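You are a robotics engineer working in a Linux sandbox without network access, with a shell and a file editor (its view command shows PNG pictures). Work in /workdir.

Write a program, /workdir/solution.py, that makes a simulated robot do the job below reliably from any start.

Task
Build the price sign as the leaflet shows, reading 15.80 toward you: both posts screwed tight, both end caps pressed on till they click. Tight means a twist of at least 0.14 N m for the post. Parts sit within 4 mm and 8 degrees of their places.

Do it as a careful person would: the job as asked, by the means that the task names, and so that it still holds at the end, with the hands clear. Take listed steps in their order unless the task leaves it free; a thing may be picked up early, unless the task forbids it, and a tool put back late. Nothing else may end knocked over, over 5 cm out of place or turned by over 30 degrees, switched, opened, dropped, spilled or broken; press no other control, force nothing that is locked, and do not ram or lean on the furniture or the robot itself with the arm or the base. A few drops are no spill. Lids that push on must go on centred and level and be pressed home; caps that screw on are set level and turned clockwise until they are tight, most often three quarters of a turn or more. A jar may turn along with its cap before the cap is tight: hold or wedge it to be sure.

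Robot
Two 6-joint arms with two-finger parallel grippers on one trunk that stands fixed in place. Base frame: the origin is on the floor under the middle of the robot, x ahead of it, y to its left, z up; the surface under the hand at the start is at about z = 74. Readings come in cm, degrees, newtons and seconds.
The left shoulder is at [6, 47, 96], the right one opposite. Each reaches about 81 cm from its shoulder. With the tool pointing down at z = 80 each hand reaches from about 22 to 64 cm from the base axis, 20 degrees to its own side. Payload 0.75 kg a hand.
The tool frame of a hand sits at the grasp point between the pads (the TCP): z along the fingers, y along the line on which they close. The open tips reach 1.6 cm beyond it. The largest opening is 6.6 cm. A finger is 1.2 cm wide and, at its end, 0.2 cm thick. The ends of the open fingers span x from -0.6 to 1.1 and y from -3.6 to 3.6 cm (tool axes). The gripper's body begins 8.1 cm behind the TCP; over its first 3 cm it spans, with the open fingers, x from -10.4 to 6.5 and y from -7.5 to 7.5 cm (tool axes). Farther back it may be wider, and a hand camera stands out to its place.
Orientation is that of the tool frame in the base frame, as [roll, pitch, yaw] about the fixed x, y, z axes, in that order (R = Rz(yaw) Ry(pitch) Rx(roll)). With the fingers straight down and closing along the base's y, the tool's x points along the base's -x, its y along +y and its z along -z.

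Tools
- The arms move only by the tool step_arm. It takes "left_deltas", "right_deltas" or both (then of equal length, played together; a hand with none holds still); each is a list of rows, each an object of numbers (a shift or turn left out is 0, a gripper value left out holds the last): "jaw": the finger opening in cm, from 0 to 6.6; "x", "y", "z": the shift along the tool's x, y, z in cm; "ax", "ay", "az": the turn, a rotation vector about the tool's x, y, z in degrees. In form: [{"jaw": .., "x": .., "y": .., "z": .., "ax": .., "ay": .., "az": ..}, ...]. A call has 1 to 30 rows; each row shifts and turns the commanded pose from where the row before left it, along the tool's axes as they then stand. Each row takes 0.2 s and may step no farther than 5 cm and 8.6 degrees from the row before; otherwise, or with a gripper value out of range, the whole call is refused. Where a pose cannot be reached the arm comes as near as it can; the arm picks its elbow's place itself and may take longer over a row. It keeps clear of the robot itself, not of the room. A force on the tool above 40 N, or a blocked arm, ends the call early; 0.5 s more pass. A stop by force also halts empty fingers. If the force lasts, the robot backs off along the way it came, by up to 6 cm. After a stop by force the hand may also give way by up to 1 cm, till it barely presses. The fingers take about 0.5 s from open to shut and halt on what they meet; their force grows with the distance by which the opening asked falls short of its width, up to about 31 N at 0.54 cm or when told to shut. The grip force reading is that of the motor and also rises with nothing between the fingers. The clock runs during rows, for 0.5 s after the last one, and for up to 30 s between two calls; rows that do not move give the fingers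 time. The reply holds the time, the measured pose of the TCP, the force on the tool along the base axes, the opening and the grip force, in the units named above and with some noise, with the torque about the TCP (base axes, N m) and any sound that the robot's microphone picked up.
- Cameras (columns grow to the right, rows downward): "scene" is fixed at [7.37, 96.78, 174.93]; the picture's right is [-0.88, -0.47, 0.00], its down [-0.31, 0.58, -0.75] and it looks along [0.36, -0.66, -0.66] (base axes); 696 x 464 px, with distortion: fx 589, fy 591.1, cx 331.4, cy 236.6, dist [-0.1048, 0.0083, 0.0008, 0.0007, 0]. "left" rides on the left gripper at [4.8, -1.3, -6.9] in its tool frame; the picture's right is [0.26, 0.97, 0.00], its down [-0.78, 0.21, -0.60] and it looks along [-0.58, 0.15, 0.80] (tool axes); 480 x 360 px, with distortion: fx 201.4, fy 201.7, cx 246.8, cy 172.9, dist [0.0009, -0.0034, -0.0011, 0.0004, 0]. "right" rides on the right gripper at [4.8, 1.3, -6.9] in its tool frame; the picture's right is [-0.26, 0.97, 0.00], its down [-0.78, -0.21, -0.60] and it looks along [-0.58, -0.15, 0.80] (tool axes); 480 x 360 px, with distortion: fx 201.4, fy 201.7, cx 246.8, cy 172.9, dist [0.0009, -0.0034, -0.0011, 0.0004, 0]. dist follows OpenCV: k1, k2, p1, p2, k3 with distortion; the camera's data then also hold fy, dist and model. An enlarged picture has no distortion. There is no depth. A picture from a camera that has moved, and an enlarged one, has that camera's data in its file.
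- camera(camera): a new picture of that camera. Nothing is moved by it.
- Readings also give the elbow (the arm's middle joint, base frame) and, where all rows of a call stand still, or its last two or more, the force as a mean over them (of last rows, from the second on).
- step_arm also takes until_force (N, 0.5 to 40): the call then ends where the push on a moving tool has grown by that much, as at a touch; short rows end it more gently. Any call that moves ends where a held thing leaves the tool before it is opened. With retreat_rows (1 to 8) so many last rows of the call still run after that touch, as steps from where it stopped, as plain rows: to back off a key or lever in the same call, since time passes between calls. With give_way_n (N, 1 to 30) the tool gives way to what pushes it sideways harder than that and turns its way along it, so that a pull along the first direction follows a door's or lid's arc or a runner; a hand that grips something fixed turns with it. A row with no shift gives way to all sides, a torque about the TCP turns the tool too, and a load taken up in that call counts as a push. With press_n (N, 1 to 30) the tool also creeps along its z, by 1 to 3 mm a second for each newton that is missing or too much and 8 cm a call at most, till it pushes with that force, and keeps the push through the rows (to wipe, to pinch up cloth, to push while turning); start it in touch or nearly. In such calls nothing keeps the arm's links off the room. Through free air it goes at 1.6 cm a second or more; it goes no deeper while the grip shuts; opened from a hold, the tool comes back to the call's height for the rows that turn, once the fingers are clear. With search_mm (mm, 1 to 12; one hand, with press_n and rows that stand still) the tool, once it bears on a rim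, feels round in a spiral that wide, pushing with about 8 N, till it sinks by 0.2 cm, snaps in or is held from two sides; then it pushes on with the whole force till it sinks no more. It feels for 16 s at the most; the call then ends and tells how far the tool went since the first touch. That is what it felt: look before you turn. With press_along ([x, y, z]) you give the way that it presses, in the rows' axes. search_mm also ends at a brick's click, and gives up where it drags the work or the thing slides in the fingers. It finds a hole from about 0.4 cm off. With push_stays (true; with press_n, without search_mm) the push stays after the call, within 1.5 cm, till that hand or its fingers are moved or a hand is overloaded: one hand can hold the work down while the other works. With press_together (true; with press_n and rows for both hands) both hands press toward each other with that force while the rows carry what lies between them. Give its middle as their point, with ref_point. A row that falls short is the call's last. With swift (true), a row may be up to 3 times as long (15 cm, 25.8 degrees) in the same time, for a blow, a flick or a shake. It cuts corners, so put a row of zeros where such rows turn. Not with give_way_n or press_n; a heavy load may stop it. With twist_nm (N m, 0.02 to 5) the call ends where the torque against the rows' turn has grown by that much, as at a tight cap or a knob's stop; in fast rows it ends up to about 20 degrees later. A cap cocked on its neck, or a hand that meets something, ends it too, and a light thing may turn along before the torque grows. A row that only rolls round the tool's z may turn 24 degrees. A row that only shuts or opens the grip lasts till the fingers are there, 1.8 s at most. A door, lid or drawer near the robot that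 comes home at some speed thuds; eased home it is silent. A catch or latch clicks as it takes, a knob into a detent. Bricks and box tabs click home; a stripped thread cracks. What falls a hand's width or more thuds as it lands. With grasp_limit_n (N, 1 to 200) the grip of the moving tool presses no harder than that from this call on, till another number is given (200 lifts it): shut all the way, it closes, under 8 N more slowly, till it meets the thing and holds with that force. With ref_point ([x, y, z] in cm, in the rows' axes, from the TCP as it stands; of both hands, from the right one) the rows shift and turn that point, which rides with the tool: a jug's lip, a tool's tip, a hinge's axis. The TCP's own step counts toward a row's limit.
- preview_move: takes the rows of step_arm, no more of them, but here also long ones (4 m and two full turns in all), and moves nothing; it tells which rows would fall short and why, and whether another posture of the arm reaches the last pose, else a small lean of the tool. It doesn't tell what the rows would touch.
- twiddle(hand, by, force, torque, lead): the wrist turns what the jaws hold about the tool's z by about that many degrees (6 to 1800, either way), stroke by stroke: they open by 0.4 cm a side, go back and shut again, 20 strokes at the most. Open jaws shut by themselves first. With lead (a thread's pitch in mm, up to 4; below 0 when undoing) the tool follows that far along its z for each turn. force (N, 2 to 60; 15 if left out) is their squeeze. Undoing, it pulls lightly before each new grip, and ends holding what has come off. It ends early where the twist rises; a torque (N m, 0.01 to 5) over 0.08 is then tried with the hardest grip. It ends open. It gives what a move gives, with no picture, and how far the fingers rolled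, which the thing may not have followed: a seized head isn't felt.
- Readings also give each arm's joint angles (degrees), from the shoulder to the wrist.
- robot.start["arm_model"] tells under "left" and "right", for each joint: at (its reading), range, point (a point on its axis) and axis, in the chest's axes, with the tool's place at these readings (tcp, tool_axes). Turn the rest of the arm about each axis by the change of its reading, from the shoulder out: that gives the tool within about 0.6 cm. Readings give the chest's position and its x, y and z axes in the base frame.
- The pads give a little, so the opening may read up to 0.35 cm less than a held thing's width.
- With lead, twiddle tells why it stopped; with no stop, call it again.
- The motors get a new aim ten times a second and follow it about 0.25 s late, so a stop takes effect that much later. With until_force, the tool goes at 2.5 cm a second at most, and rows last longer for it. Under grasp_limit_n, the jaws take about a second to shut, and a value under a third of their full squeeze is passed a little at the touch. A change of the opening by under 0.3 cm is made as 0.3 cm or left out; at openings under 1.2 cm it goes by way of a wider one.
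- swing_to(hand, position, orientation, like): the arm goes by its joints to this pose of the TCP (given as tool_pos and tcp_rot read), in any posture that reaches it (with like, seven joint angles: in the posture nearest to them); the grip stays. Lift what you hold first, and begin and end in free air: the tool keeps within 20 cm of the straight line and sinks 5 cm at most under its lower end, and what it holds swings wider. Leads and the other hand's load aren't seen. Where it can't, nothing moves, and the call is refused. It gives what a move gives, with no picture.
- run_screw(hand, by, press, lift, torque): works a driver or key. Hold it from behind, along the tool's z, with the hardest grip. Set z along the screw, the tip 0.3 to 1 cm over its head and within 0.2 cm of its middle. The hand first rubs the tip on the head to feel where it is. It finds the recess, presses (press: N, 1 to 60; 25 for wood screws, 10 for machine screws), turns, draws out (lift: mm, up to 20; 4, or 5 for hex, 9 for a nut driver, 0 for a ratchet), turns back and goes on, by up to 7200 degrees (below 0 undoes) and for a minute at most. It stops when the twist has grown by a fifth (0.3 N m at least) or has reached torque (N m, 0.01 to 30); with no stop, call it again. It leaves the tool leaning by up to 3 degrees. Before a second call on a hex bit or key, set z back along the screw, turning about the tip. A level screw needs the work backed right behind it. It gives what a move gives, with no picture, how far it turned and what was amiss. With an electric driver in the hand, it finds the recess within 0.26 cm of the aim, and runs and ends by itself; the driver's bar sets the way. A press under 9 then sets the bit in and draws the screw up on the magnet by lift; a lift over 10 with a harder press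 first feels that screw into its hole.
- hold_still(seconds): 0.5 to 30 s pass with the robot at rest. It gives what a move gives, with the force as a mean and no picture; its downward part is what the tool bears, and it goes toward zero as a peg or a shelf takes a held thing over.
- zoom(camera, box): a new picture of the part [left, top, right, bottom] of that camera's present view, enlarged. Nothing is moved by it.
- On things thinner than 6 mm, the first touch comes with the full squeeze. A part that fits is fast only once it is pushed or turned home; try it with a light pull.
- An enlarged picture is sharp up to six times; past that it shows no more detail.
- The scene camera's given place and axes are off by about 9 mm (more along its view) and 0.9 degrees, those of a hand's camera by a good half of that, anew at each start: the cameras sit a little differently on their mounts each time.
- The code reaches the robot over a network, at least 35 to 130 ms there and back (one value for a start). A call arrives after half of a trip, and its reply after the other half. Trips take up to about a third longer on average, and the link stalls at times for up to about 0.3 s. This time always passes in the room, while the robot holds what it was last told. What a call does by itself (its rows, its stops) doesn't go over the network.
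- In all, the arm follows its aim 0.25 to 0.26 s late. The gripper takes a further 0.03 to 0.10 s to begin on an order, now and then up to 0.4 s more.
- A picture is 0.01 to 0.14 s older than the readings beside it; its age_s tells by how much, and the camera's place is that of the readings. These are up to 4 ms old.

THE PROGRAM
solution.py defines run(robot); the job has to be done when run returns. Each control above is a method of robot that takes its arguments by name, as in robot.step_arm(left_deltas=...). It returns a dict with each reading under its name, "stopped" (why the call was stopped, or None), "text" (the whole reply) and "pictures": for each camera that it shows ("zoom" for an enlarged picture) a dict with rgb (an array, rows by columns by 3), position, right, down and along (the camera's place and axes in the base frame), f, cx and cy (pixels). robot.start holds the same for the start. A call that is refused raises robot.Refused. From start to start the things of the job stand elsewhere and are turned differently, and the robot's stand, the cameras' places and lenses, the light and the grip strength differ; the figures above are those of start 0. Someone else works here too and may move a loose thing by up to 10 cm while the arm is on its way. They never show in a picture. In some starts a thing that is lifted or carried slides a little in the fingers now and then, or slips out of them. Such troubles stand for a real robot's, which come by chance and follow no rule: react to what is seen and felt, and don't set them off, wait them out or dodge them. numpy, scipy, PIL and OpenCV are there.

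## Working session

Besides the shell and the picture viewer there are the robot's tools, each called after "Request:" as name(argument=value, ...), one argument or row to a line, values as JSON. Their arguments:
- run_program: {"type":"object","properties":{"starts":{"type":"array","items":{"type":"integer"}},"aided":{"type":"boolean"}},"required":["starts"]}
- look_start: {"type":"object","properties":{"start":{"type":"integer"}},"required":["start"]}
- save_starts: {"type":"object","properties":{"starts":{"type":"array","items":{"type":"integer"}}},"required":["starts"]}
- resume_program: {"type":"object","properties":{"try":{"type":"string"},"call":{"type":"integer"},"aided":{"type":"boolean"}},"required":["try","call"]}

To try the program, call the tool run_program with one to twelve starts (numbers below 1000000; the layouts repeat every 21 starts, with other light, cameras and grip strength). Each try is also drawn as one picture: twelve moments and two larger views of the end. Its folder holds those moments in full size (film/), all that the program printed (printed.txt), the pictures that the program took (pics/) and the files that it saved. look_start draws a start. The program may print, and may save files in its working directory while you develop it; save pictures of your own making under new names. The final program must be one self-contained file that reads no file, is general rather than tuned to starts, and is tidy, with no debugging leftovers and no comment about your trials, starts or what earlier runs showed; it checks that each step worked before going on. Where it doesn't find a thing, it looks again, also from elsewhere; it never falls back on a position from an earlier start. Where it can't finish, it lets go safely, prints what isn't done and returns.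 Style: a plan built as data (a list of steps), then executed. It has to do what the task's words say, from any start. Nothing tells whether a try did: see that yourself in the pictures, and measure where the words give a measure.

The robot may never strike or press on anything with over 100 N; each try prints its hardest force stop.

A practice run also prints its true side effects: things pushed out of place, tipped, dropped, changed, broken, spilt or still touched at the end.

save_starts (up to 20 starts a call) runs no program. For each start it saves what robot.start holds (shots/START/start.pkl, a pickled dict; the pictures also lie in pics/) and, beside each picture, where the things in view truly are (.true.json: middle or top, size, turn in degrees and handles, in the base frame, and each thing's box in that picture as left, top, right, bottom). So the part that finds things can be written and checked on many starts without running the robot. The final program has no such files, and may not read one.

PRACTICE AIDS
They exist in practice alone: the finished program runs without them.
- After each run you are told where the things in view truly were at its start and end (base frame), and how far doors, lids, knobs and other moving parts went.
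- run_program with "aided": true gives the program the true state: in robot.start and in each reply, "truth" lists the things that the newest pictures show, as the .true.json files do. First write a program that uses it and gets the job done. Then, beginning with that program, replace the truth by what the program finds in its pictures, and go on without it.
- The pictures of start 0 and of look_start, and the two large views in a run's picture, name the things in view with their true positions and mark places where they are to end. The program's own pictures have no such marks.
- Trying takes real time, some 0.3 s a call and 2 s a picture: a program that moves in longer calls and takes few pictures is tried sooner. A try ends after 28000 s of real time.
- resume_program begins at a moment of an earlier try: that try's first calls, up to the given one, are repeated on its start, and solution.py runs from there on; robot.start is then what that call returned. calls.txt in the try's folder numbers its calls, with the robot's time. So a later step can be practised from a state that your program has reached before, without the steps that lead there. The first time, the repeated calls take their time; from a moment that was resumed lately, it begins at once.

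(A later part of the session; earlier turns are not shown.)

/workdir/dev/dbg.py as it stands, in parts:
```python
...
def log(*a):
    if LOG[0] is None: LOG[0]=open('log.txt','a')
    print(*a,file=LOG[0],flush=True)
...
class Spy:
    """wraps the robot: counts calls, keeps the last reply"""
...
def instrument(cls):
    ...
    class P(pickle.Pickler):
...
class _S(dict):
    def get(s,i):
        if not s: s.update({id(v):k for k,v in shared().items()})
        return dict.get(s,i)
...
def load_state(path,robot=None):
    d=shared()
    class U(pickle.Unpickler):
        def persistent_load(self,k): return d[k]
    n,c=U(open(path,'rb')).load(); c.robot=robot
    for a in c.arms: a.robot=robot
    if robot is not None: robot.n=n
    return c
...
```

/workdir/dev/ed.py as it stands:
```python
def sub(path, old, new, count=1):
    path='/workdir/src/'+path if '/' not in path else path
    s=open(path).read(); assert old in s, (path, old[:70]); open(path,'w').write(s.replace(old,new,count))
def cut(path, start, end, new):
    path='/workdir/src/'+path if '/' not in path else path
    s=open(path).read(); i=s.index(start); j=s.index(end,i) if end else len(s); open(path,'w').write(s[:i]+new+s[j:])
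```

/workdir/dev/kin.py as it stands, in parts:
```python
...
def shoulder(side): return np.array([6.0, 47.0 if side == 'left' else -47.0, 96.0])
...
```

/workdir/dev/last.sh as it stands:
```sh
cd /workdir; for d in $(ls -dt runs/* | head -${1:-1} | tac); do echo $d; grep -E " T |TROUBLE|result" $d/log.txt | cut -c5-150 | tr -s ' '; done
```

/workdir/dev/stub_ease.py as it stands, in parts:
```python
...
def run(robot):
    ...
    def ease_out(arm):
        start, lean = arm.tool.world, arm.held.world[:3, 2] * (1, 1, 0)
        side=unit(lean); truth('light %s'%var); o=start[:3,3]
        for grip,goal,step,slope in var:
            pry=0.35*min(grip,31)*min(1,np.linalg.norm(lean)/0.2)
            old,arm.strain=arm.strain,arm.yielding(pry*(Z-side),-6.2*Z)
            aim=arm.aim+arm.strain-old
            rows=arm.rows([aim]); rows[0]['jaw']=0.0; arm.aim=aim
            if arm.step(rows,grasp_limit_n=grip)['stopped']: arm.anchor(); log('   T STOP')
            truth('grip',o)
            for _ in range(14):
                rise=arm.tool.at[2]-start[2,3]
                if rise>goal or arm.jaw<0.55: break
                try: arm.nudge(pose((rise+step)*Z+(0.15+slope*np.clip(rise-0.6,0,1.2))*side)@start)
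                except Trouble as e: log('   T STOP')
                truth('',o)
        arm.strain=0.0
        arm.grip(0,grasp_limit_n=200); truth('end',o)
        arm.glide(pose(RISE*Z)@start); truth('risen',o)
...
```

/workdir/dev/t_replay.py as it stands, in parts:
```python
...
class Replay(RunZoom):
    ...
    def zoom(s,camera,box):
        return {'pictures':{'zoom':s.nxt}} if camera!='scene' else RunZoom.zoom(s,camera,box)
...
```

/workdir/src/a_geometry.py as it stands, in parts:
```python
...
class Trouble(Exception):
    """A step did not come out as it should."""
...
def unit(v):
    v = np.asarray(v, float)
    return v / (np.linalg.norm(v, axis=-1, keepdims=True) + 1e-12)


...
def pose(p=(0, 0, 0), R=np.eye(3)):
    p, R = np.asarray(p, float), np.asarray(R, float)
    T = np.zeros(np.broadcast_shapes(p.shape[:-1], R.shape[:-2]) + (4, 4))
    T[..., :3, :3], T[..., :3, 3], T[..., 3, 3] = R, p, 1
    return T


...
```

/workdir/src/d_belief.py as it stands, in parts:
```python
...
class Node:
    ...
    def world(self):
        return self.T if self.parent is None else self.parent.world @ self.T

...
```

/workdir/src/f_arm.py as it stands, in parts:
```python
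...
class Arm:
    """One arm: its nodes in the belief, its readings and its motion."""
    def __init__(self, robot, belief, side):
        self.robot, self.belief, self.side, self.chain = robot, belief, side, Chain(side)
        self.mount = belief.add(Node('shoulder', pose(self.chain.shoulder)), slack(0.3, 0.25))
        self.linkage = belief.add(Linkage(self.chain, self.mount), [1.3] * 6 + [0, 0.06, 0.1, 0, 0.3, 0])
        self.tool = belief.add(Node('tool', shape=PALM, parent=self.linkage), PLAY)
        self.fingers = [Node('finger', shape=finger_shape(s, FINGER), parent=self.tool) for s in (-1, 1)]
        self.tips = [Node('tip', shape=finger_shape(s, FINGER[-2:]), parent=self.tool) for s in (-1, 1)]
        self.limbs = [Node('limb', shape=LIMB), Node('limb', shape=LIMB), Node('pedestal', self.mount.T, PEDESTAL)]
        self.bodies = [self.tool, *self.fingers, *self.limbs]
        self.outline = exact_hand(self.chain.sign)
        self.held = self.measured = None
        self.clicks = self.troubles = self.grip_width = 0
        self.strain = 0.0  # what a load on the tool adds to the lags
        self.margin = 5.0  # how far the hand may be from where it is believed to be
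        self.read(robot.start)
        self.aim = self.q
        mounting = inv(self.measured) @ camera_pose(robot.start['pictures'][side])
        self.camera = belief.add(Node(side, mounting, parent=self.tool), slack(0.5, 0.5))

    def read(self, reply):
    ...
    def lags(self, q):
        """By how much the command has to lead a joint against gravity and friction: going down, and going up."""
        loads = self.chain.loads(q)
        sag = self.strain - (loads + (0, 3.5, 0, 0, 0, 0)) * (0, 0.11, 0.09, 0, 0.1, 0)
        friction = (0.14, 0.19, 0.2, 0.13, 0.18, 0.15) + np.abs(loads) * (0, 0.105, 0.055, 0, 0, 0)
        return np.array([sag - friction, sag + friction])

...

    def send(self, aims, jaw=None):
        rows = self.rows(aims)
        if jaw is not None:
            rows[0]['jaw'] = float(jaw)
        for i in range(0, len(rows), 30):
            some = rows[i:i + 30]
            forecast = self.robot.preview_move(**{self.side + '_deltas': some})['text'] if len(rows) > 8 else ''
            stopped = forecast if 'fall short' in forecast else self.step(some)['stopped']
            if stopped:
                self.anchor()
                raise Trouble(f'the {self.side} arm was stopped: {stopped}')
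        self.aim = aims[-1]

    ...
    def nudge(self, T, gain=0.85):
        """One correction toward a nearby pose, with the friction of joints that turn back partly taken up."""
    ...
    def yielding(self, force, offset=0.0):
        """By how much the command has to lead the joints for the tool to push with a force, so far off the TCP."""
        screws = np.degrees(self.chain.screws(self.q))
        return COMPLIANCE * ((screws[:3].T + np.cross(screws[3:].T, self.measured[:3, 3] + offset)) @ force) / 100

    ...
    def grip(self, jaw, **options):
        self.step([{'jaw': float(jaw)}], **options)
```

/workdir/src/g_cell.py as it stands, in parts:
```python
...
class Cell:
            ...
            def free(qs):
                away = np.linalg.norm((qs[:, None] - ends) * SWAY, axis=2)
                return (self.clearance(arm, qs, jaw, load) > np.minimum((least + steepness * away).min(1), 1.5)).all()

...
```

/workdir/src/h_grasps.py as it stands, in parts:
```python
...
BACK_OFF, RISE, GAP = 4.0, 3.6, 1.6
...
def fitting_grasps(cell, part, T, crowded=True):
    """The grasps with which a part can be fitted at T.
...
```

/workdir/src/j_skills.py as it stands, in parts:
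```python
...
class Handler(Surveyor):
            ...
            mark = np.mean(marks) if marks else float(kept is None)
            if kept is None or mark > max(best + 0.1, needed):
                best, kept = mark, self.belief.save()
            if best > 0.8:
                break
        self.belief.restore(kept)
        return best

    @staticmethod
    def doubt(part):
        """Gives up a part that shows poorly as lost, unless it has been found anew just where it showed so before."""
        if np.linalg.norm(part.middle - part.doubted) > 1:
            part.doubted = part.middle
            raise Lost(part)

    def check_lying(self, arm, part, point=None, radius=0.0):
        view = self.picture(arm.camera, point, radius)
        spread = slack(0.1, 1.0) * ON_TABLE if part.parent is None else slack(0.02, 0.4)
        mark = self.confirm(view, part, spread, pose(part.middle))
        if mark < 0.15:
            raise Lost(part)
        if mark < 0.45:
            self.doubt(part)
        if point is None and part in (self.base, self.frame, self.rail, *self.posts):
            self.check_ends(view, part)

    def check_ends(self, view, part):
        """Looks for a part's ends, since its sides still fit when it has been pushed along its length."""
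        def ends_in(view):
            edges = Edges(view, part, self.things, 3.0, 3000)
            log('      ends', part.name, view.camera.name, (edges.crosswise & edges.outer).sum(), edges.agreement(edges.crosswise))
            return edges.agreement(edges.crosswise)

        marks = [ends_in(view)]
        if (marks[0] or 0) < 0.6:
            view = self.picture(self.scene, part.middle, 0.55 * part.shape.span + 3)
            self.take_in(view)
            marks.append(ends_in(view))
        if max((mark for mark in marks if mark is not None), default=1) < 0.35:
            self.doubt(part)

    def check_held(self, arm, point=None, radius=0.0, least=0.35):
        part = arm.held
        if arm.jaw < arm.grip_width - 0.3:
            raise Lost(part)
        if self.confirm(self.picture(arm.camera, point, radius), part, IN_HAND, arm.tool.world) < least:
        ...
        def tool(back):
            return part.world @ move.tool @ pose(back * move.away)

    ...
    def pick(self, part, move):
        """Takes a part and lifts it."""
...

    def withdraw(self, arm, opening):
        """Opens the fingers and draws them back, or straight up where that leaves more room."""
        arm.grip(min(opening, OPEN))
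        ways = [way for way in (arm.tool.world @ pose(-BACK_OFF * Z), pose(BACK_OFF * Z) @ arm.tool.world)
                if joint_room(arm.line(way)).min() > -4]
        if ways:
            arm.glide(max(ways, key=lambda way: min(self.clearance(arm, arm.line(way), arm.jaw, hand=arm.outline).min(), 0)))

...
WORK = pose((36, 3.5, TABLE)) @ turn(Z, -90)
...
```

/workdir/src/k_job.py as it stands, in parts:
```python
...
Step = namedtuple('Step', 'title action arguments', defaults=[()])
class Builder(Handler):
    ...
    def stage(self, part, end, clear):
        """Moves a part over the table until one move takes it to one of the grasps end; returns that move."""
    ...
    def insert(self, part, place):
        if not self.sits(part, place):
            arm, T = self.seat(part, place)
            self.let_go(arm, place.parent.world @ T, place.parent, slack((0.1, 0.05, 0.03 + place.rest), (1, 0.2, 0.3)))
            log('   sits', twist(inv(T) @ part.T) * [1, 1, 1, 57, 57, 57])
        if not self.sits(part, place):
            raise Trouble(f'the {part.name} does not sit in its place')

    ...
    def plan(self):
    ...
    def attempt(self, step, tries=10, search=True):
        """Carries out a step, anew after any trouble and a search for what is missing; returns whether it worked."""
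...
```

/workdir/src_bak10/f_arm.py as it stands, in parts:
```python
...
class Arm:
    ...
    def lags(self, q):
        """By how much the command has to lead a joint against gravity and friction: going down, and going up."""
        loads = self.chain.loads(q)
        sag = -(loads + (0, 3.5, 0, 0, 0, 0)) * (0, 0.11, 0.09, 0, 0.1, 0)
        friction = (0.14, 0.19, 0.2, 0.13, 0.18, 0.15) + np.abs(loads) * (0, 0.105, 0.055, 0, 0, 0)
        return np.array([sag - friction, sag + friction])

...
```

Request:
resume_program(
  try="059_start1022",
  call=149,
  aided=true,
)

```text
start 1022: the program ran to its end; ended at 241 s after 51 calls; force stops 5, the hardest at 40 N; side effects: ps card is still touched; picture: runs/061_start1022/film.png
truly, at the start (base frame, cm): sign frame middle [50.2, -22.9, 79.5], turned 94.0 degrees; figure one tile middle [56.5, 31.9, 77.6], turned -90.0 degrees; figure five tile middle [63.5, 42.7, 77.6], turned -90.0 degrees; point tile middle [56.5, 37.3, 77.6], turned -90.0 degrees; figure eight tile middle [56.5, 48.1, 77.6], turned -90.0 degrees; figure zero tile middle [63.5, 48.1, 77.6], turned -90.0 degrees; top rail middle [61.1, -22.7, 75.4], turned -88.0 degrees; offer card middle [69.0, -20.0, 78.1], turned -90.0 degrees; post middle [38.4, 42.7, 75.2], turned 50.0 degrees; post middle [48.5, 3.0, 75.2], turned 63.0 degrees; end cap middle [47.8, 17.0, 75.1], turned 159.0 degrees; end cap middle [55.8, 18.0, 75.1], turned 27.0 degrees; sign base middle [65.0, 10.0, 75.2], turned -90.0 degrees; figure nine tile middle [63.5, 31.9, 77.6], turned -90.0 degrees; figure three tile middle [56.5, 42.7, 77.6], turned -90.0 degrees
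truly, at the end (base frame, cm): sign frame middle [35.3, -37.1, 79.5], turned 91.0 degrees; figure one tile middle [56.5, 31.9, 77.6], turned -90.0 degrees; figure five tile middle [63.5, 42.7, 77.6], turned -90.0 degrees; point tile middle [56.5, 37.3, 77.6], turned -90.0 degrees; figure eight tile middle [56.5, 48.1, 77.6], turned -90.0 degrees; figure zero tile middle [63.5, 48.1, 77.6], turned -90.0 degrees; top rail middle [54.5, -39.6, 75.4], turned 107.0 degrees; offer card middle [68.7, -19.6, 78.4], turned -90.0 degrees; post middle [38.4, 42.7, 75.2], turned 50.0 degrees; post middle [48.5, 3.0, 75.2], turned 63.0 degrees; end cap middle [47.8, 17.0, 75.1], turned 159.0 degrees; end cap middle [55.8, 18.0, 75.1], turned 27.0 degrees; sign base middle [65.0, 10.0, 75.2], turned -90.0 degrees
```

```bash
cd /workdir && sh dev/last.sh; echo "[(8,3,0.3,0.6)]" > dev/variant.txt
```

```text
runs/061_start1022
 light [(200, 3, 0.4, 0.4)] [ 68.54 -20.66 81.02] 1.4 F [6. 2. 0.] [69.1, -20.0, 78.2] 1 74.4
 grip [-0.09 0.15 0.16] 1.22 F [-30. -6. -9.] [69.0, -19.8, 78.3] 0 74.5
 [-0.07 0.17 0.19] 1.22 F [ 19. 8. -12.] [69.0, -19.8, 78.3] 0 74.6
 STOP
 [-0.31 0.37 0.2 ] 1.09 F [-30. -5. -8.] [68.9, -19.6, 78.2] 3 74.4
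 STOP
 [-0.46 0.53 0.33] 1.04 F [-29. -5. -6.] [68.8, -19.5, 78.3] 4 74.5
 [-0.4 0.55 0.39] 1.04 F [-14. 2. -14.] [68.9, -19.5, 78.4] 3 74.5
 STOP
 [-0.37 0.64 0.35] 1.07 F [11. 6. -6.] [68.9, -19.4, 78.3] 3 74.4
 [-0.33 0.62 0.37] 1.09 F [ -2. 6. -14.] [68.9, -19.4, 78.3] 3 74.4
 [-0.35 0.58 0.39] 1.07 F [ 14. 11. -16.] [68.9, -19.5, 78.3] 3 74.4
 [-0.37 0.3 0.43] 1.04 F [ 26. 14. -16.] [68.9, -19.7, 78.3] 2 74.4
 [-0.34 0.25 0.46] 1.04 F [ 4. 9. -17.] [68.9, -19.8, 78.3] 2 74.5
 [-0.29 0.22 0.47] 1.04 F [ 28. 14. -16.] [68.9, -19.8, 78.3] 2 74.5
 STOP
 [-0.34 0.31 0.43] 1.04 F [21. 8. -6.] [68.9, -19.7, 78.2] 2 74.4
 STOP
 [-0.27 0.39 0.49] 1.04 F [ 1. 3. -8.] [68.9, -19.6, 78.2] 2 74.4
 [-0.26 0.4 0.5 ] 1.04 F [ 17. 9. -13.] [68.9, -19.6, 78.2] 2 74.5
 [-0.29 0.39 0.49] 1.04 F [ 2. 7. -15.] [68.9, -19.6, 78.2] 2 74.4
 end [-0.3 0.36 0.53] 1.04 F [ 2. 7. -15.] [68.9, -19.7, 78.2] 2 74.4
 risen [-0.75 0.38 1. ] 0.86 F [ -9. 2. -23.] [68.7, -19.6, 78.4] 5 74.3
esult True 200
```

Request:
resume_program(
  try="059_start1022",
  call=149,
  aided=true,
)

```text
start 1022: the program ran to its end; ended at 233 s after 34 calls; force stops 0; side effects: none; picture: runs/062_start1022/film.png
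truly, at the start (base frame, cm): sign frame middle [50.2, -22.9, 79.5], turned 94.0 degrees; figure one tile middle [56.5, 31.9, 77.6], turned -90.0 degrees; figure five tile middle [63.5, 42.7, 77.6], turned -90.0 degrees; point tile middle [56.5, 37.3, 77.6], turned -90.0 degrees; figure eight tile middle [56.5, 48.1, 77.6], turned -90.0 degrees; figure zero tile middle [63.5, 48.1, 77.6], turned -90.0 degrees; top rail middle [61.1, -22.7, 75.4], turned -88.0 degrees; offer card middle [69.0, -20.0, 78.1], turned -90.0 degrees; post middle [38.4, 42.7, 75.2], turned 50.0 degrees; post middle [48.5, 3.0, 75.2], turned 63.0 degrees; end cap middle [47.8, 17.0, 75.1], turned 159.0 degrees; end cap middle [55.8, 18.0, 75.1], turned 27.0 degrees; sign base middle [65.0, 10.0, 75.2], turned -90.0 degrees; figure nine tile middle [63.5, 31.9, 77.6], turned -90.0 degrees; figure three tile middle [56.5, 42.7, 77.6], turned -90.0 degrees
truly, at the end (base frame, cm): sign frame middle [35.3, -37.1, 79.5], turned 91.0 degrees; figure one tile middle [56.5, 31.9, 77.6], turned -90.0 degrees; figure five tile middle [63.5, 42.7, 77.6], turned -90.0 degrees; point tile middle [56.5, 37.3, 77.6], turned -90.0 degrees; figure eight tile middle [56.5, 48.1, 77.6], turned -90.0 degrees; figure zero tile middle [63.5, 48.1, 77.6], turned -90.0 degrees; top rail middle [54.5, -39.6, 75.4], turned 107.0 degrees; offer card middle [70.6, -19.8, 76.0], turned -104.0 degrees; post middle [38.4, 42.7, 75.2], turned 50.0 degrees; post middle [48.5, 3.0, 75.2], turned 63.0 degrees; end cap middle [47.8, 17.0, 75.1], turned 159.0 degrees; end cap middle [55.8, 18.0, 75.1], turned 27.0 degrees; sign base middle [65.0, 10.0, 75.2], turned -90.0 degrees
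Trying to fetch the card: the card is not where it was
```

```bash
cd /workdir && sh dev/last.sh
```

```text
runs/062_start1022
 light [(8, 3, 0.3, 0.6)] [ 68.61 -20.61 80.96] 1.48 F [2. 1. 0.] [69.1, -20.0, 78.2] 2 74.4
 grip [0.01 0. 0.01] 1.48 F [ 7. 3. -2.] [69.1, -20.0, 78.2] 2 74.4
 [0. 0.01 0.03] 1.48 F [24. 8. -3.] [69.1, -20.0, 78.2] 2 74.4
 [-0.08 -0.01 0.34] 1.43 F [30. 10. -9.] [69.1, -20.0, 78.4] 1 74.7
 [-0.08 0. 0.89] 1.38 F [31. 10. -7.] [69.1, -20.0, 78.8] 1 75.1
 [-0.27 -0.08 1.33] 1.25 F [21. 7. -7.] [69.0, -20.1, 79.1] 1 75.4
 [-0.54 -0.07 1.5 ] 1.09 F [28. 8. -7.] [68.9, -20.1, 79.2] 3 75.5
 [-0.75 -0.08 1.48] 1.01 F [32. 9. -8.] [68.7, -20.1, 79.2] 5 75.4
 [-0.78 0.17 1.74] 1.01 F [16. 6. -7.] [68.7, -19.8, 79.5] 6 75.6
 STOP
 [-0.37 -0.17 2.96] 0.0 F [ 7. 1. -3.] [70.6, -19.8, 76.0] 73 74.0
 end [-0.34 -0.18 2.99] 0.0 F [ 7. 2. -3.] [70.6, -19.8, 76.0] 73 74.0
 risen [-0.07 -0.11 3.29] 0.0 F [-30. -9. 2.] [70.6, -19.8, 76.0] 73 74.0
ROUBLE fetch the card : the card is not where it was
esult False 183
```

```bash
cd /workdir && sed -i 's/pose((rise+step)\*Z+/pose(min(rise+step,goal+0.12)*Z+/' dev/stub_ease.py && cp dev/stub_ease.py solution.py; echo "[(8,1.33,0.3,0.6),(200,3,0.8,0.9)]" > dev/variant.txt
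```

```text
(no output)
```

Request:
resume_program(
  try="059_start1022",
  call=149,
  aided=true,
)

```text
start 1022: the program ran to its end; ended at 233 s after 36 calls; force stops 1, the hardest at 40 N; side effects: ps card is still touched; picture: runs/063_start1022/film.png
truly, at the start (base frame, cm): sign frame middle [50.2, -22.9, 79.5], turned 94.0 degrees; figure one tile middle [56.5, 31.9, 77.6], turned -90.0 degrees; figure five tile middle [63.5, 42.7, 77.6], turned -90.0 degrees; point tile middle [56.5, 37.3, 77.6], turned -90.0 degrees; figure eight tile middle [56.5, 48.1, 77.6], turned -90.0 degrees; figure zero tile middle [63.5, 48.1, 77.6], turned -90.0 degrees; top rail middle [61.1, -22.7, 75.4], turned -88.0 degrees; offer card middle [69.0, -20.0, 78.1], turned -90.0 degrees; post middle [38.4, 42.7, 75.2], turned 50.0 degrees; post middle [48.5, 3.0, 75.2], turned 63.0 degrees; end cap middle [47.8, 17.0, 75.1], turned 159.0 degrees; end cap middle [55.8, 18.0, 75.1], turned 27.0 degrees; sign base middle [65.0, 10.0, 75.2], turned -90.0 degrees; figure nine tile middle [63.5, 31.9, 77.6], turned -90.0 degrees; figure three tile middle [56.5, 42.7, 77.6], turned -90.0 degrees
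truly, at the end (base frame, cm): sign frame middle [35.3, -37.1, 79.5], turned 91.0 degrees; figure one tile middle [56.5, 31.9, 77.6], turned -90.0 degrees; figure five tile middle [63.5, 42.7, 77.6], turned -90.0 degrees; point tile middle [56.5, 37.3, 77.6], turned -90.0 degrees; figure eight tile middle [56.5, 48.1, 77.6], turned -90.0 degrees; figure zero tile middle [63.5, 48.1, 77.6], turned -90.0 degrees; top rail middle [54.5, -39.6, 75.4], turned 107.0 degrees; offer card middle [69.7, -20.4, 81.1], turned -90.0 degrees; post middle [38.4, 42.7, 75.2], turned 50.0 degrees; post middle [48.5, 3.0, 75.2], turned 63.0 degrees; end cap middle [47.8, 17.0, 75.1], turned 159.0 degrees; end cap middle [55.8, 18.0, 75.1], turned 27.0 degrees; sign base middle [65.0, 10.0, 75.2], turned -90.0 degrees
```

Request:
resume_program(
  try="059_start344",
  call=134,
  aided=true,
)

```text
start 344: the program ran to its end; ended at 227 s after 46 calls; force stops 1, the hardest at 40 N; side effects: ps card is still touched; picture: runs/064_start344/film.png
truly, at the start (base frame, cm): sign frame middle [54.6, -23.4, 79.5], turned -84.0 degrees; figure one tile middle [56.5, 31.9, 77.6], turned -90.0 degrees; figure five tile middle [63.5, 42.7, 77.6], turned -90.0 degrees; point tile middle [56.5, 37.3, 77.6], turned -90.0 degrees; figure eight tile middle [56.5, 48.1, 77.6], turned -90.0 degrees; figure zero tile middle [63.5, 48.1, 77.6], turned -90.0 degrees; top rail middle [62.6, -25.1, 75.4], turned -92.0 degrees; offer card middle [69.0, -20.0, 78.1], turned -90.0 degrees; post middle [47.2, 38.6, 75.2], turned -149.0 degrees; post middle [44.4, -11.3, 75.2], turned 47.0 degrees; end cap middle [50.2, 14.1, 75.1], turned 15.0 degrees; end cap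 middle [56.6, 4.3, 75.1], turned -163.0 degrees
truly, at the end (base frame, cm): sign frame middle [33.8, -40.7, 79.5], turned -65.0 degrees; figure one tile middle [56.5, 31.9, 77.6], turned -90.0 degrees; figure five tile middle [63.5, 42.7, 77.6], turned -90.0 degrees; point tile middle [56.5, 37.3, 77.6], turned -90.0 degrees; figure eight tile middle [56.5, 48.1, 77.6], turned -90.0 degrees; figure zero tile middle [63.5, 48.1, 77.6], turned -90.0 degrees; top rail middle [62.6, -25.1, 75.4], turned -92.0 degrees; offer card middle [69.8, -20.1, 81.3], turned -91.0 degrees; post middle [47.2, 38.6, 75.2], turned -149.0 degrees; post middle [44.4, -11.3, 75.2], turned 47.0 degrees; end cap middle [50.2, 14.1, 75.1], turned 15.0 degrees; end cap middle [56.6, 4.3, 75.1], turned -163.0 degrees; sign base middle [65.0, 10.0, 75.2], turned -90.0 degrees
```

Request:
resume_program(
  try="059_start337",
  call=148,
  aided=true,
)

```text
start 337: the program ran to its end; ended at 249 s after 33 calls; force stops 0; side effects: ps card is still touched; picture: runs/065_start337/film.png
truly, at the start (base frame, cm): sign frame middle [48.8, -20.1, 79.5], turned -68.0 degrees; figure one tile middle [56.5, 31.9, 77.6], turned -90.0 degrees; figure five tile middle [63.5, 42.7, 77.6], turned -90.0 degrees; point tile middle [56.5, 37.3, 77.6], turned -90.0 degrees; figure eight tile middle [56.5, 48.1, 77.6], turned -90.0 degrees; figure zero tile middle [63.5, 48.1, 77.6], turned -90.0 degrees; top rail middle [60.2, -21.3, 75.4], turned -85.0 degrees; offer card middle [69.0, -20.0, 78.1], turned -90.0 degrees; post middle [46.2, 44.2, 75.2], turned -129.0 degrees; post middle [50.4, 2.4, 75.2], turned -15.0 degrees; end cap middle [48.1, 21.6, 75.1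], turned -46.0 degrees; end cap middle [53.8, 16.1, 75.1], turned 63.0 degrees; sign base middle [65.0, 10.0, 75.2], turned -90.0 degrees; figure nine tile middle [63.5, 31.9, 77.6], turned -90.0 degrees
truly, at the end (base frame, cm): sign frame middle [33.1, -35.5, 79.5], turned 84.0 degrees; figure one tile middle [56.5, 31.9, 77.6], turned -90.0 degrees; figure five tile middle [63.5, 42.7, 77.6], turned -90.0 degrees; point tile middle [56.5, 37.3, 77.6], turned -90.0 degrees; figure eight tile middle [56.5, 48.1, 77.6], turned -90.0 degrees; figure zero tile middle [63.5, 48.1, 77.6], turned -90.0 degrees; top rail middle [51.9, -35.4, 75.4], turned -99.0 degrees; offer card middle [70.0, -20.3, 80.9], turned -90.0 degrees; post middle [46.2, 44.2, 75.2], turned -129.0 degrees; post middle [50.4, 2.4, 75.2], turned -15.0 degrees; end cap middle [48.1, 21.6, 75.1], turned -46.0 degrees; end cap middle [53.8, 16.1, 75.1], turned 63.0 degrees; sign base middle [65.0, 10.0, 75.2], turned -90.0 degrees
```

```bash
cd /workdir && sh dev/last.sh 3
```

```text
runs/063_start1022
 light [(8, 1.33, 0.3, 0.6), (200, 3, 0.8, 0.9)] [ 68.3 -20.7 80.58] 1.35 F [ 9. 3. -0.] [68.9, -20.0, 78.2] 2 74.4
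 grip [0.04 0.05 0.11] 1.38 F [25. 8. -3.] [68.9, -20.0, 78.2] 2 74.4
 [0.04 0.03 0.39] 1.38 F [31. 10. -8.] [68.9, -19.9, 78.4] 2 74.7
 [-0.16 0.02 0.86] 1.22 F [31. 10. -8.] [68.8, -20.0, 78.7] 4 75.0
 [-0.29 0. 0.95] 1.17 F [30. 10. -9.] [68.7, -20.0, 78.8] 5 75.0
 [-0.51 0.01 0.86] 0.99 F [ 17. 6. -10.] [68.6, -20.0, 78.7] 7 74.9
 [-0.47 0.03 0.98] 1.04 F [-8. -1. -8.] [68.6, -20.0, 78.8] 7 75.0
 [-0.32 0.23 1.5 ] 1.12 F [30. 9. -7.] [68.7, -19.7, 79.3] 5 75.3
 grip [-0.25 0.52 2.08] 1.04 F [ -1. 5. -11.] [68.8, -19.7, 79.6] 4 75.7
 STOP
 [ 0.02 -0.2 2.91] 0.39 F [ 3. 1. -6.] [69.9, -20.5, 80.8] 27 77.1
 end [ 0.07 -0.2 2.98] 0.39 F [ 6. 2. -7.] [69.9, -20.5, 80.8] 27 77.2
 risen [-0.08 -0.06 3.22] 0.39 F [-29. -9. 1.] [69.7, -20.4, 81.1] 24 77.5
esult True 185
runs/064_start344
 light [(8, 1.33, 0.3, 0.6), (200, 3, 0.8, 0.9)] [ 68.83 -21.21 80.65] 1.39 F [-27. -8. 5.] [69.0, -20.0, 78.2] 1 74.4
 grip [0.02 0.02 0.01] 1.39 F [-8. -2. 3.] [69.0, -20.0, 78.2] 1 74.4
 [-0.2 -0.01 0.09] 1.28 F [28. 9. -9.] [68.8, -20.0, 78.2] 3 74.4
 [-0.29 0. 0.12] 1.21 F [ 5. 2. -10.] [68.8, -20.0, 78.2] 4 74.4
 [-0.34 -0.02 0.13] 1.19 F [-11. -2. -1.] [68.8, -20.0, 78.2] 4 74.4
 [-0.29 0.01 0.31] 1.21 F [-27. -7. 1.] [68.8, -19.9, 78.4] 4 74.6
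 [-0.2 0.05 0.59] 1.21 F [-3. 0. -9.] [68.9, -19.9, 78.5] 3 74.7
 [-0.28 0.04 0.6 ] 1.21 F [29. 10. -8.] [68.8, -20.0, 78.6] 4 74.8
 [-0.23 -0.03 0.65] 1.21 F [ 14. 6. -10.] [68.8, -20.0, 78.6] 3 74.8
 [-0.28 0.03 0.78] 1.19 F [ 10. 4. -10.] [68.8, -20.0, 78.7] 4 74.8
 [-0.41 0.11 1.1 ] 1.15 F [32. 10. -8.] [68.7, -19.9, 78.9] 5 75.0
 [-0.59 0.08 0.93] 1.03 F [29. 9. -8.] [68.6, -19.9, 78.7] 7 75.0
 [-0.58 0.11 1. ] 1.03 F [12. 5. -8.] [68.6, -19.9, 78.8] 7 74.9
 [-0.48 0.01 1.2 ] 1.06 F [-2. 1. -8.] [68.7, -20.0, 78.9] 6 74.9
 [-0.58 -0.02 1.36] 1.01 F [29. 9. -7.] [68.7, -20.0, 79.0] 6 75.0
 grip [-0.5 0.39 2.01] 1.01 F [-12. 0. -7.] [68.8, -19.6, 79.5] 5 75.5
 STOP
 [-0.26 -0.25 2.38] 0.41 F [ 2. 1. -7.] [69.8, -20.3, 80.4] 26 76.9
 end [-0.11 -0.28 2.74] 0.38 F [12. 4. -7.] [69.9, -20.3, 80.7] 26 77.2
 risen [-0.18 -0.04 3.4 ] 0.38 F [-28. -9. 2.] [69.8, -20.1, 81.3] 25 77.5
esult True 180
runs/065_start337
 light [(8, 1.33, 0.3, 0.6), (200, 3, 0.8, 0.9)] [ 68.66 -21.34 80.61] 1.4 F [24. 6. 0.] [68.9, -20.0, 78.2] 2 74.4
 grip [ 0. -0. 0.03] 1.4 F [11. 4. -1.] [68.9, -20.0, 78.2] 2 74.4
 [-0.04 0. 0.44] 1.4 F [26. 7. -7.] [68.9, -20.0, 78.5] 2 74.7
 [-0.06 0.03 0.64] 1.4 F [20. 7. -9.] [68.9, -20.0, 78.6] 2 74.9
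 [-0.2 0.03 0.96] 1.29 F [ 25. 8. -10.] [68.9, -20.0, 78.8] 3 75.1
 [-0.55 0.04 1.12] 1.09 F [10. 5. -6.] [68.6, -20.0, 79.0] 6 75.2
 [-0.44 -0.04 1.19] 1.12 F [20. 7. -6.] [68.7, -20.1, 78.9] 6 75.2
 [-0.45 0.05 1.5 ] 1.15 F [25. 6. -7.] [68.7, -20.0, 79.2] 5 75.4
 grip [ 0.9 -0.75 4.17] 0.39 F [-3. 1. -6.] [71.2, -20.9, 82.0] 30 78.5
 end [ 1.01 -0.81 4.34] 0.39 F [ 4. 3. -6.] [71.3, -20.9, 82.1] 30 78.6
 risen [-0.07 -0.09 3.28] 0.39 F [-25. -7. 2.] [70.0, -20.3, 80.9] 25 77.4
esult True 181
```

```bash
cd /workdir && python3 - <<'E'
import sys,re; sys.path.insert(0,'dev')
from ed import sub
s=open('src/j_skills.py').read()
a=s.index('    @staticmethod\n    def ease_out'); b=s.index('    def withdraw')
new='''    @staticmethod
    def ease_out(arm):
        """Draws a part that is pinched askew out of its slot.

        Such a pinch pries the part's foot against the slot's wall. A firm grip would jam it there, and a light one
        would lose it as it swings free. So the grip is light until the part is nearly out, and the arm is braced.
        """
        start, lean = arm.tool.world, arm.held.world[:3, 2] * (1, 1, 0)
        foot = (arm.held.at[2] - arm.tool.at[2]) * Z
        prying = 0.35 * np.clip((np.linalg.norm(lean) - 0.1) / 0.12, 0, 1)
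        try:
            for squeeze, limit, goal, step in ((8, 8, 1.33, 0.3), (31, 200, RISE, 0.8)):
                before, arm.strain = arm.strain, arm.yielding(-prying * squeeze * unit(lean), foot)
                with contextlib.suppress(Trouble):
                    arm.send([arm.aim + arm.strain - before], 0, grasp_limit_n=limit)
                arm.grip(0, grasp_limit_n=limit)
                arm.strain = arm.strain + arm.yielding(prying * squeeze * Z, foot)
                for _ in range(25):
                    rise = arm.tool.at[2] - start[2, 3]
                    if rise > goal:
                        break
                    with contextlib.suppress(Trouble):
                        arm.nudge(pose(min(rise + step, goal + 0.12) * Z + np.clip(rise - 0.3, 0.2, 1.8) * lean) @ start)
                    log('      ease', arm.tool.at - start[:3, 3], arm.jaw, arm.force)
        finally:
            arm.strain = 0.0
        if arm.tool.at[2] - start[2, 3] < 2.5:
            raise Trouble(f'the {arm.held.name} sticks in its slot')

'''
open('src/j_skills.py','w').write(s[:a]+new+s[b:])
sub('f_arm.py','def send(self, aims, jaw=None):','def send(self, aims, jaw=None, **options):')
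sub('f_arm.py',"else self.step(some)['stopped']","else self.step(some, **options)['stopped']")
E
cat > dev/stub_ease.py <<'E'
import sys, os; sys.path.insert(0,'/workdir/dev')
from drive import *
def run(robot):
    start=int(os.getcwd().split('start')[-1].split('_')[0])
    robot=Spy(robot); instrument(Cell)
    c=load_state(f'/workdir/runs/059_start{start}/ready.pkl',robot); P=c.plan()
    for a in c.arms: a.strain=0.0
    place=P[-2].arguments[1]; T=WORK@pose((BASE_TOP+POST_TOP)*Z)@place.T
    o=[None]
    def truth(tag):
        robot.zoom(camera='right',box=[0,0,480,360]); t=[t for t in robot.truth if t['name']=='offer card']
        a=c.right
        if o[0] is None: o[0]=a.tool.at.copy()
        log('   T',tag,a.tool.at-o[0],a.jaw,'F',a.force.round(),*([t[0]['centre'],t[0]['tilt'],t[0]['foot_top_z'][0]] if t else []))
    osend=Arm.send
    def send(s,*a,**k):
        try: osend(s,*a,**k)
        except Trouble: log('   T STOP'); raise
        finally:
            if s.held is c.card: truth(k.get('grasp_limit_n',''))
    Arm.send=send
    def fetch():
        move=c.stage(c.card,fitting_grasps(c,c.card,T),False); c.pick(c.card,move)
    log('## result',c.attempt(Step('fetch the card',fetch),1),robot.n)
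E
cp dev/stub_ease.py solution.py; grep -n "def at\b\|def at(" -A3 src/*.py
```

```text
src/d_belief.py:18:    def at(self):
src/d_belief.py-19-        return self.world[:3, 3]
src/d_belief.py-20-
src/d_belief.py-21-    @property
--
src/g_cell.py:56:    def at(self, values, P):
src/g_cell.py-57-        return values[tuple(np.moveaxis(self.squares(P), -1, 0))]
src/g_cell.py-58-
src/g_cell.py-59-    def note(self, view):
```

Request:
resume_program(
  try="059_start1022",
  call=149,
  aided=true,
)

```text
start 1022: the program ran to its end; ended at 240 s after 48 calls; force stops 3, the hardest at 40 N; side effects: ps card is still touched; picture: runs/066_start1022/film.png
truly, at the start (base frame, cm): sign frame middle [50.2, -22.9, 79.5], turned 94.0 degrees; figure one tile middle [56.5, 31.9, 77.6], turned -90.0 degrees; figure five tile middle [63.5, 42.7, 77.6], turned -90.0 degrees; point tile middle [56.5, 37.3, 77.6], turned -90.0 degrees; figure eight tile middle [56.5, 48.1, 77.6], turned -90.0 degrees; figure zero tile middle [63.5, 48.1, 77.6], turned -90.0 degrees; top rail middle [61.1, -22.7, 75.4], turned -88.0 degrees; offer card middle [69.0, -20.0, 78.1], turned -90.0 degrees; post middle [38.4, 42.7, 75.2], turned 50.0 degrees; post middle [48.5, 3.0, 75.2], turned 63.0 degrees; end cap middle [47.8, 17.0, 75.1], turned 159.0 degrees; end cap middle [55.8, 18.0, 75.1], turned 27.0 degrees; sign base middle [65.0, 10.0, 75.2], turned -90.0 degrees; figure nine tile middle [63.5, 31.9, 77.6], turned -90.0 degrees; figure three tile middle [56.5, 42.7, 77.6], turned -90.0 degrees
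truly, at the end (base frame, cm): sign frame middle [35.3, -37.1, 79.5], turned 91.0 degrees; figure one tile middle [56.5, 31.9, 77.6], turned -90.0 degrees; figure five tile middle [63.5, 42.7, 77.6], turned -90.0 degrees; point tile middle [56.5, 37.3, 77.6], turned -90.0 degrees; figure eight tile middle [56.5, 48.1, 77.6], turned -90.0 degrees; figure zero tile middle [63.5, 48.1, 77.6], turned -90.0 degrees; top rail middle [54.5, -39.6, 75.4], turned 107.0 degrees; offer card middle [71.3, -21.5, 82.8], turned -90.0 degrees; post middle [38.4, 42.7, 75.2], turned 50.0 degrees; post middle [48.5, 3.0, 75.2], turned 63.0 degrees; end cap middle [47.8, 17.0, 75.1], turned 159.0 degrees; end cap middle [55.8, 18.0, 75.1], turned 27.0 degrees; sign base middle [65.0, 10.0, 75.2], turned -90.0 degrees
```

Request:
resume_program(
  try="059_start344",
  call=134,
  aided=true,
)

```text
start 344: the program ran to its end; ended at 243 s after 63 calls; force stops 9, the hardest at 40 N; side effects: ps card is still touched; picture: runs/067_start344/film.png
truly, at the start (base frame, cm): sign frame middle [54.6, -23.4, 79.5], turned -84.0 degrees; figure one tile middle [56.5, 31.9, 77.6], turned -90.0 degrees; figure five tile middle [63.5, 42.7, 77.6], turned -90.0 degrees; point tile middle [56.5, 37.3, 77.6], turned -90.0 degrees; figure eight tile middle [56.5, 48.1, 77.6], turned -90.0 degrees; figure zero tile middle [63.5, 48.1, 77.6], turned -90.0 degrees; top rail middle [62.6, -25.1, 75.4], turned -92.0 degrees; offer card middle [69.0, -20.0, 78.1], turned -90.0 degrees; post middle [47.2, 38.6, 75.2], turned -149.0 degrees; post middle [44.4, -11.3, 75.2], turned 47.0 degrees; end cap middle [50.2, 14.1, 75.1], turned 15.0 degrees; end cap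 middle [56.6, 4.3, 75.1], turned -163.0 degrees
truly, at the end (base frame, cm): sign frame middle [33.8, -40.7, 79.5], turned -65.0 degrees; figure one tile middle [56.5, 31.9, 77.6], turned -90.0 degrees; figure five tile middle [63.5, 42.7, 77.6], turned -90.0 degrees; point tile middle [56.5, 37.3, 77.6], turned -90.0 degrees; figure eight tile middle [56.5, 48.1, 77.6], turned -90.0 degrees; figure zero tile middle [63.5, 48.1, 77.6], turned -90.0 degrees; top rail middle [62.6, -25.1, 75.4], turned -92.0 degrees; offer card middle [72.3, -21.3, 81.1], turned -91.0 degrees; post middle [47.2, 38.6, 75.2], turned -149.0 degrees; post middle [44.4, -11.3, 75.2], turned 47.0 degrees; end cap middle [50.2, 14.1, 75.1], turned 15.0 degrees; end cap middle [56.6, 4.3, 75.1], turned -163.0 degrees; sign base middle [65.0, 10.0, 75.2], turned -90.0 degrees
```

Request:
resume_program(
  try="059_start337",
  call=148,
  aided=true,
)

```text
start 337: the program ran to its end; ended at 262 s after 52 calls; force stops 6, the hardest at 40 N; side effects: ps card is still touched; picture: runs/068_start337/film.png
truly, at the start (base frame, cm): sign frame middle [48.8, -20.1, 79.5], turned -68.0 degrees; figure one tile middle [56.5, 31.9, 77.6], turned -90.0 degrees; figure five tile middle [63.5, 42.7, 77.6], turned -90.0 degrees; point tile middle [56.5, 37.3, 77.6], turned -90.0 degrees; figure eight tile middle [56.5, 48.1, 77.6], turned -90.0 degrees; figure zero tile middle [63.5, 48.1, 77.6], turned -90.0 degrees; top rail middle [60.2, -21.3, 75.4], turned -85.0 degrees; offer card middle [69.0, -20.0, 78.1], turned -90.0 degrees; post middle [46.2, 44.2, 75.2], turned -129.0 degrees; post middle [50.4, 2.4, 75.2], turned -15.0 degrees; end cap middle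 [48.1, 21.6, 75.1], turned -46.0 degrees; end cap middle [53.8, 16.1, 75.1], turned 63.0 degrees; sign base middle [65.0, 10.0, 75.2], turned -90.0 degrees; figure nine tile middle [63.5, 31.9, 77.6], turned -90.0 degrees
truly, at the end (base frame, cm): sign frame middle [33.1, -35.5, 79.5], turned 84.0 degrees; figure one tile middle [56.5, 31.9, 77.6], turned -90.0 degrees; figure five tile middle [63.5, 42.7, 77.6], turned -90.0 degrees; point tile middle [56.5, 37.3, 77.6], turned -90.0 degrees; figure eight tile middle [56.5, 48.1, 77.6], turned -90.0 degrees; figure zero tile middle [63.5, 48.1, 77.6], turned -90.0 degrees; top rail middle [51.9, -35.4, 75.4], turned -99.0 degrees; offer card middle [72.1, -20.7, 80.9], turned -90.0 degrees; post middle [46.2, 44.2, 75.2], turned -129.0 degrees; post middle [50.4, 2.4, 75.2], turned -15.0 degrees; end cap middle [48.1, 21.6, 75.1], turned -46.0 degrees; end cap middle [53.8, 16.1, 75.1], turned 63.0 degrees; sign base middle [65.0, 10.0, 75.2], turned -90.0 degrees
```

```bash
cd /workdir && sh dev/last.sh 3
```

```text
runs/066_start1022
 8 [0. 0. 0.] 1.46 F [-23. -6. 4.] [69.1, -19.9, 78.2] 0 74.4
 [-0.03 0.01 -0.01] 1.46 F [21. 6. -8.] [69.0, -19.9, 78.2] 0 74.4
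 [-0.11 0.04 0.22] 1.4 F [31. 9. -9.] [69.0, -19.9, 78.3] 1 74.6
 [-0.1 0.02 0.37] 1.38 F [20. 6. -9.] [69.0, -19.9, 78.4] 0 74.6
 [-0.16 -0. 0.66] 1.33 F [ 8. 3. -8.] [69.0, -19.9, 78.6] 1 74.8
 [-0.26 0.01 0.83] 1.27 F [14. 4. -7.] [68.9, -19.9, 78.7] 2 74.9
 [-0.36 -0.01 0.89] 1.22 F [ 5. 2. -8.] [68.9, -19.9, 78.7] 3 75.0
 [-0.1 0.14 1.48] 1.33 F [23. 8. -8.] [69.1, -19.8, 79.2] 0 75.5
 200 [-0.16 0.17 1.47] 1.2 F [12. 7. -5.] [69.0, -19.8, 79.2] 1 75.4
 STOP
 [-0.59 0.28 1.49] 1.01 F [-26. -4. -8.] [68.8, -19.7, 79.2] 5 75.3
 [-0.54 0.25 1.61] 1.04 F [ 8. 6. -16.] [68.8, -19.7, 79.2] 4 75.3
 STOP
 [-0.84 0.63 1.58] 0.88 F [-14. -2. -5.] [68.6, -19.5, 79.2] 8 75.0
 [-0.63 0.5 2.06] 0.96 F [ 16. 10. -11.] [68.7, -19.5, 79.5] 5 75.6
 STOP
 [-1.16 0.99 1.93] 0.78 F [-4. 1. -6.] [68.4, -19.1, 79.6] 10 75.8
 [-0.84 0.57 2.39] 0.91 F [ 12. 9. -10.] [68.6, -19.7, 79.7] 7 75.9
 [ 0.66 -1.31 5.53] 0.39 F [ 4. 1. -8.] [71.3, -21.5, 82.8] 29 79.2
esult True 197
runs/067_start344
 8 [0. 0. 0.] 1.37 F [-10. -2. 4.] [69.0, -19.9, 78.2] 2 74.4
 [-0. -0.04 0.07] 1.37 F [30. 10. -8.] [68.9, -20.0, 78.2] 2 74.4
 [ 0.02 -0.03 0.28] 1.37 F [ 30. 9. -10.] [69.0, -19.9, 78.3] 1 74.6
 [-0.01 0.02 0.67] 1.37 F [29. 9. -8.] [69.0, -19.9, 78.7] 0 75.0
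 [ 0.06 -0.01 1.13] 1.15 F [29. 10. -8.] [69.1, -19.9, 78.2] 1 74.4
 [-0.36 -0.01 1.2 ] 0.97 F [ 8. 4. -8.] [68.8, -19.9, 78.3] 3 74.4
 [-0.36 0.01 1.19] 0.95 F [31. 8. -9.] [68.8, -19.9, 78.2] 3 74.4
 [-0.38 -0.09 1.39] 0.97 F [30. 9. -8.] [68.8, -20.0, 78.4] 3 74.5
 200 [-0.44 -0.05 1.35] 0.88 F [25. 12. -6.] [68.8, -20.0, 78.4] 4 74.4
 [-0.53 -0.07 1.36] 0.86 F [ 3. 7. -18.] [68.7, -20.0, 78.4] 5 74.4
 [-0.56 -0.06 1.46] 0.85 F [ -4. 7. -24.] [68.7, -20.0, 78.5] 5 74.4
 [-0.6 0.14 1.72] 0.85 F [ -7. 5. -23.] [68.7, -19.9, 78.7] 6 74.3
 STOP
 [-0.55 0.19 1.75] 0.83 F [-32. -6. -4.] [68.8, -19.8, 78.9] 6 74.6
 STOP
 [-0.4 0.34 2.06] 0.86 F [-4. 2. -8.] [68.9, -19.7, 79.0] 5 74.6
 STOP
 [-0.37 0.19 2.02] 0.85 F [17. 8. -8.] [68.9, -19.9, 78.8] 5 74.4
 STOP
 [-0.42 0.04 1.99] 0.83 F [-13. -1. -8.] [68.8, -20.0, 78.7] 5 74.4
 STOP
 [-0.33 0.04 2.15] 0.83 F [-6. 0. -6.] [68.9, -20.0, 78.8] 5 74.4
 STOP
 [-0.11 -0.2 2.25] 0.85 F [-11. -1. -7.] [69.0, -20.2, 78.8] 4 74.5
 [-0.37 -0.24 2.33] 0.79 F [ 17. 8. -16.] [68.9, -20.2, 78.8] 4 74.5
 STOP
 [-0.18 -0.35 2.62] 0.83 F [-10. -1. -7.] [69.0, -20.3, 79.1] 3 74.9
 STOP
 [ 0.13 -0.46 3.11] 0.85 F [ 7. 5. -7.] [69.2, -20.4, 79.5] 4 75.3
 STOP
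 [ 1.04 -1.58 4.62] 0.38 F [ 0. 0. -8.] [72.2, -21.3, 81.0] 30 77.5
esult True 197
runs/068_start337
 8 [0. 0. 0.] 1.43 F [ 8. 3. -0.] [69.1, -20.0, 78.2] 0 74.4
 [ 0.01 -0.05 0.04] 1.43 F [19. 6. -1.] [69.1, -20.0, 78.2] 0 74.5
 [ 0.01 -0.05 0.24] 1.43 F [26. 8. -8.] [69.1, -20.0, 78.4] 0 74.6
 [-0.2 -0.09 0.44] 1.29 F [-4. 1. -7.] [69.0, -20.1, 78.5] 2 74.7
 [-0.22 -0.12 0.55] 1.26 F [-2. 0. -9.] [69.0, -20.1, 78.6] 1 74.8
 [-0.08 -0.02 0.88] 1.29 F [-8. -1. -8.] [69.1, -20.0, 78.8] 0 75.1
 [-0.12 0.01 0.97] 1.26 F [27. 9. -9.] [69.0, -20.0, 78.9] 1 75.1
 [-0.23 0. 1.38] 1.2 F [28. 9. -7.] [69.0, -20.0, 79.2] 1 75.4
 200 [-0.33 -0.03 1.43] 1.09 F [11. 8. -6.] [68.9, -20.0, 79.2] 2 75.4
 STOP
 [-0.63 0.64 1.73] 0.98 F [-14. -2. -6.] [68.8, -19.5, 79.3] 5 75.1
 STOP
 [-0.39 0.49 2.05] 0.98 F [-16. -2. -5.] [68.9, -19.6, 79.4] 3 75.2
 STOP
 [-0.45 0.25 2.31] 0.95 F [-14. -1. -6.] [68.9, -19.8, 79.5] 3 75.5
 STOP
 [-0.33 0.08 2.47] 0.98 F [-11. -1. -7.] [69.0, -19.9, 79.6] 2 75.5
 [-0.36 -0.08 2.53] 0.95 F [ 23. 10. -16.] [69.0, -20.1, 79.5] 3 75.5
 STOP
 [-0.23 -0.23 2.74] 0.95 F [-10. 0. -8.] [69.1, -20.2, 79.6] 2 75.6
 STOP
 [ 0.73 -0.91 3.79] 0.45 F [ 6. 1. -7.] [72.0, -20.7, 80.9] 30 76.9
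esult True 200
```

```bash
cd /workdir && python3 - <<'E'
s=open('src/j_skills.py').read()
a=s.index('    @staticmethod\n    def ease_out'); b=s.index('    def withdraw')
new='''    @staticmethod
    def ease_out(arm):
        """Draws a part that is pinched askew out of its slot.

        Such a pinch pries the part's foot against the slot's wall. A firm grip would jam it there, and a light one
        would lose it as it swings free. So the grip is light until the part is nearly out, while the hand follows
        the lean that the slot allows it. Then the arm braces itself against the prying and lifts from the shoulder.
        """
        start, lean = arm.tool.world, arm.held.world[:3, 2] * (1, 1, 0)
        foot = (arm.held.at[2] - arm.tool.at[2]) * Z
        prying = 8 * np.clip((np.linalg.norm(lean) - 0.1) / 0.12, 0, 1)

        def risen():
            return arm.tool.at[2] - start[2, 3]

        def creep(goal, step):
            for _ in range(25):
                if risen() > goal:
                    break
                height = min(risen() + step, goal + 0.12)
                with contextlib.suppress(Trouble):
                    arm.nudge(pose(height * Z + 1.5 * np.clip(height - 0.65, 0.2, 1.8) * lean) @ start)
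                log('      ease', arm.tool.at - start[:3, 3], arm.jaw, arm.force)

        creep(1.3, 0.3)
        with contextlib.suppress(Trouble):
            arm.send([arm.aim + arm.yielding(-prying * unit(lean), foot)], 0, grasp_limit_n=200)
            arm.send([arm.aim + arm.yielding(prying * Z, foot)])
            for _ in range(8):
                if risen() > 2.6 or np.linalg.norm(arm.force) > 33:
                    break
                arm.send([arm.aim - (0, 0.5, 0, 0, 0, 0)])
        arm.grip(0, grasp_limit_n=200)
        creep(RISE, 0.8)
        if risen() < 2.5:
            raise Trouble(f'the {arm.held.name} sticks in its slot')

'''
open('src/j_skills.py','w').write(s[:a]+new+s[b:])
import sys; sys.path.insert(0,'dev')
from ed import sub
sub('f_arm.py','''        sag = self.strain - (loads + (0, 3.5, 0, 0, 0, 0)) * (0, 0.11, 0.09, 0, 0.1, 0)
''','''        sag = -(loads + (0, 3.5, 0, 0, 0, 0)) * (0, 0.11, 0.09, 0, 0.1, 0)
''')
sub('f_arm.py','''        self.strain = 0.0  # what a load on the tool adds to the lags
''','')
E
```

```text
(no output)
```

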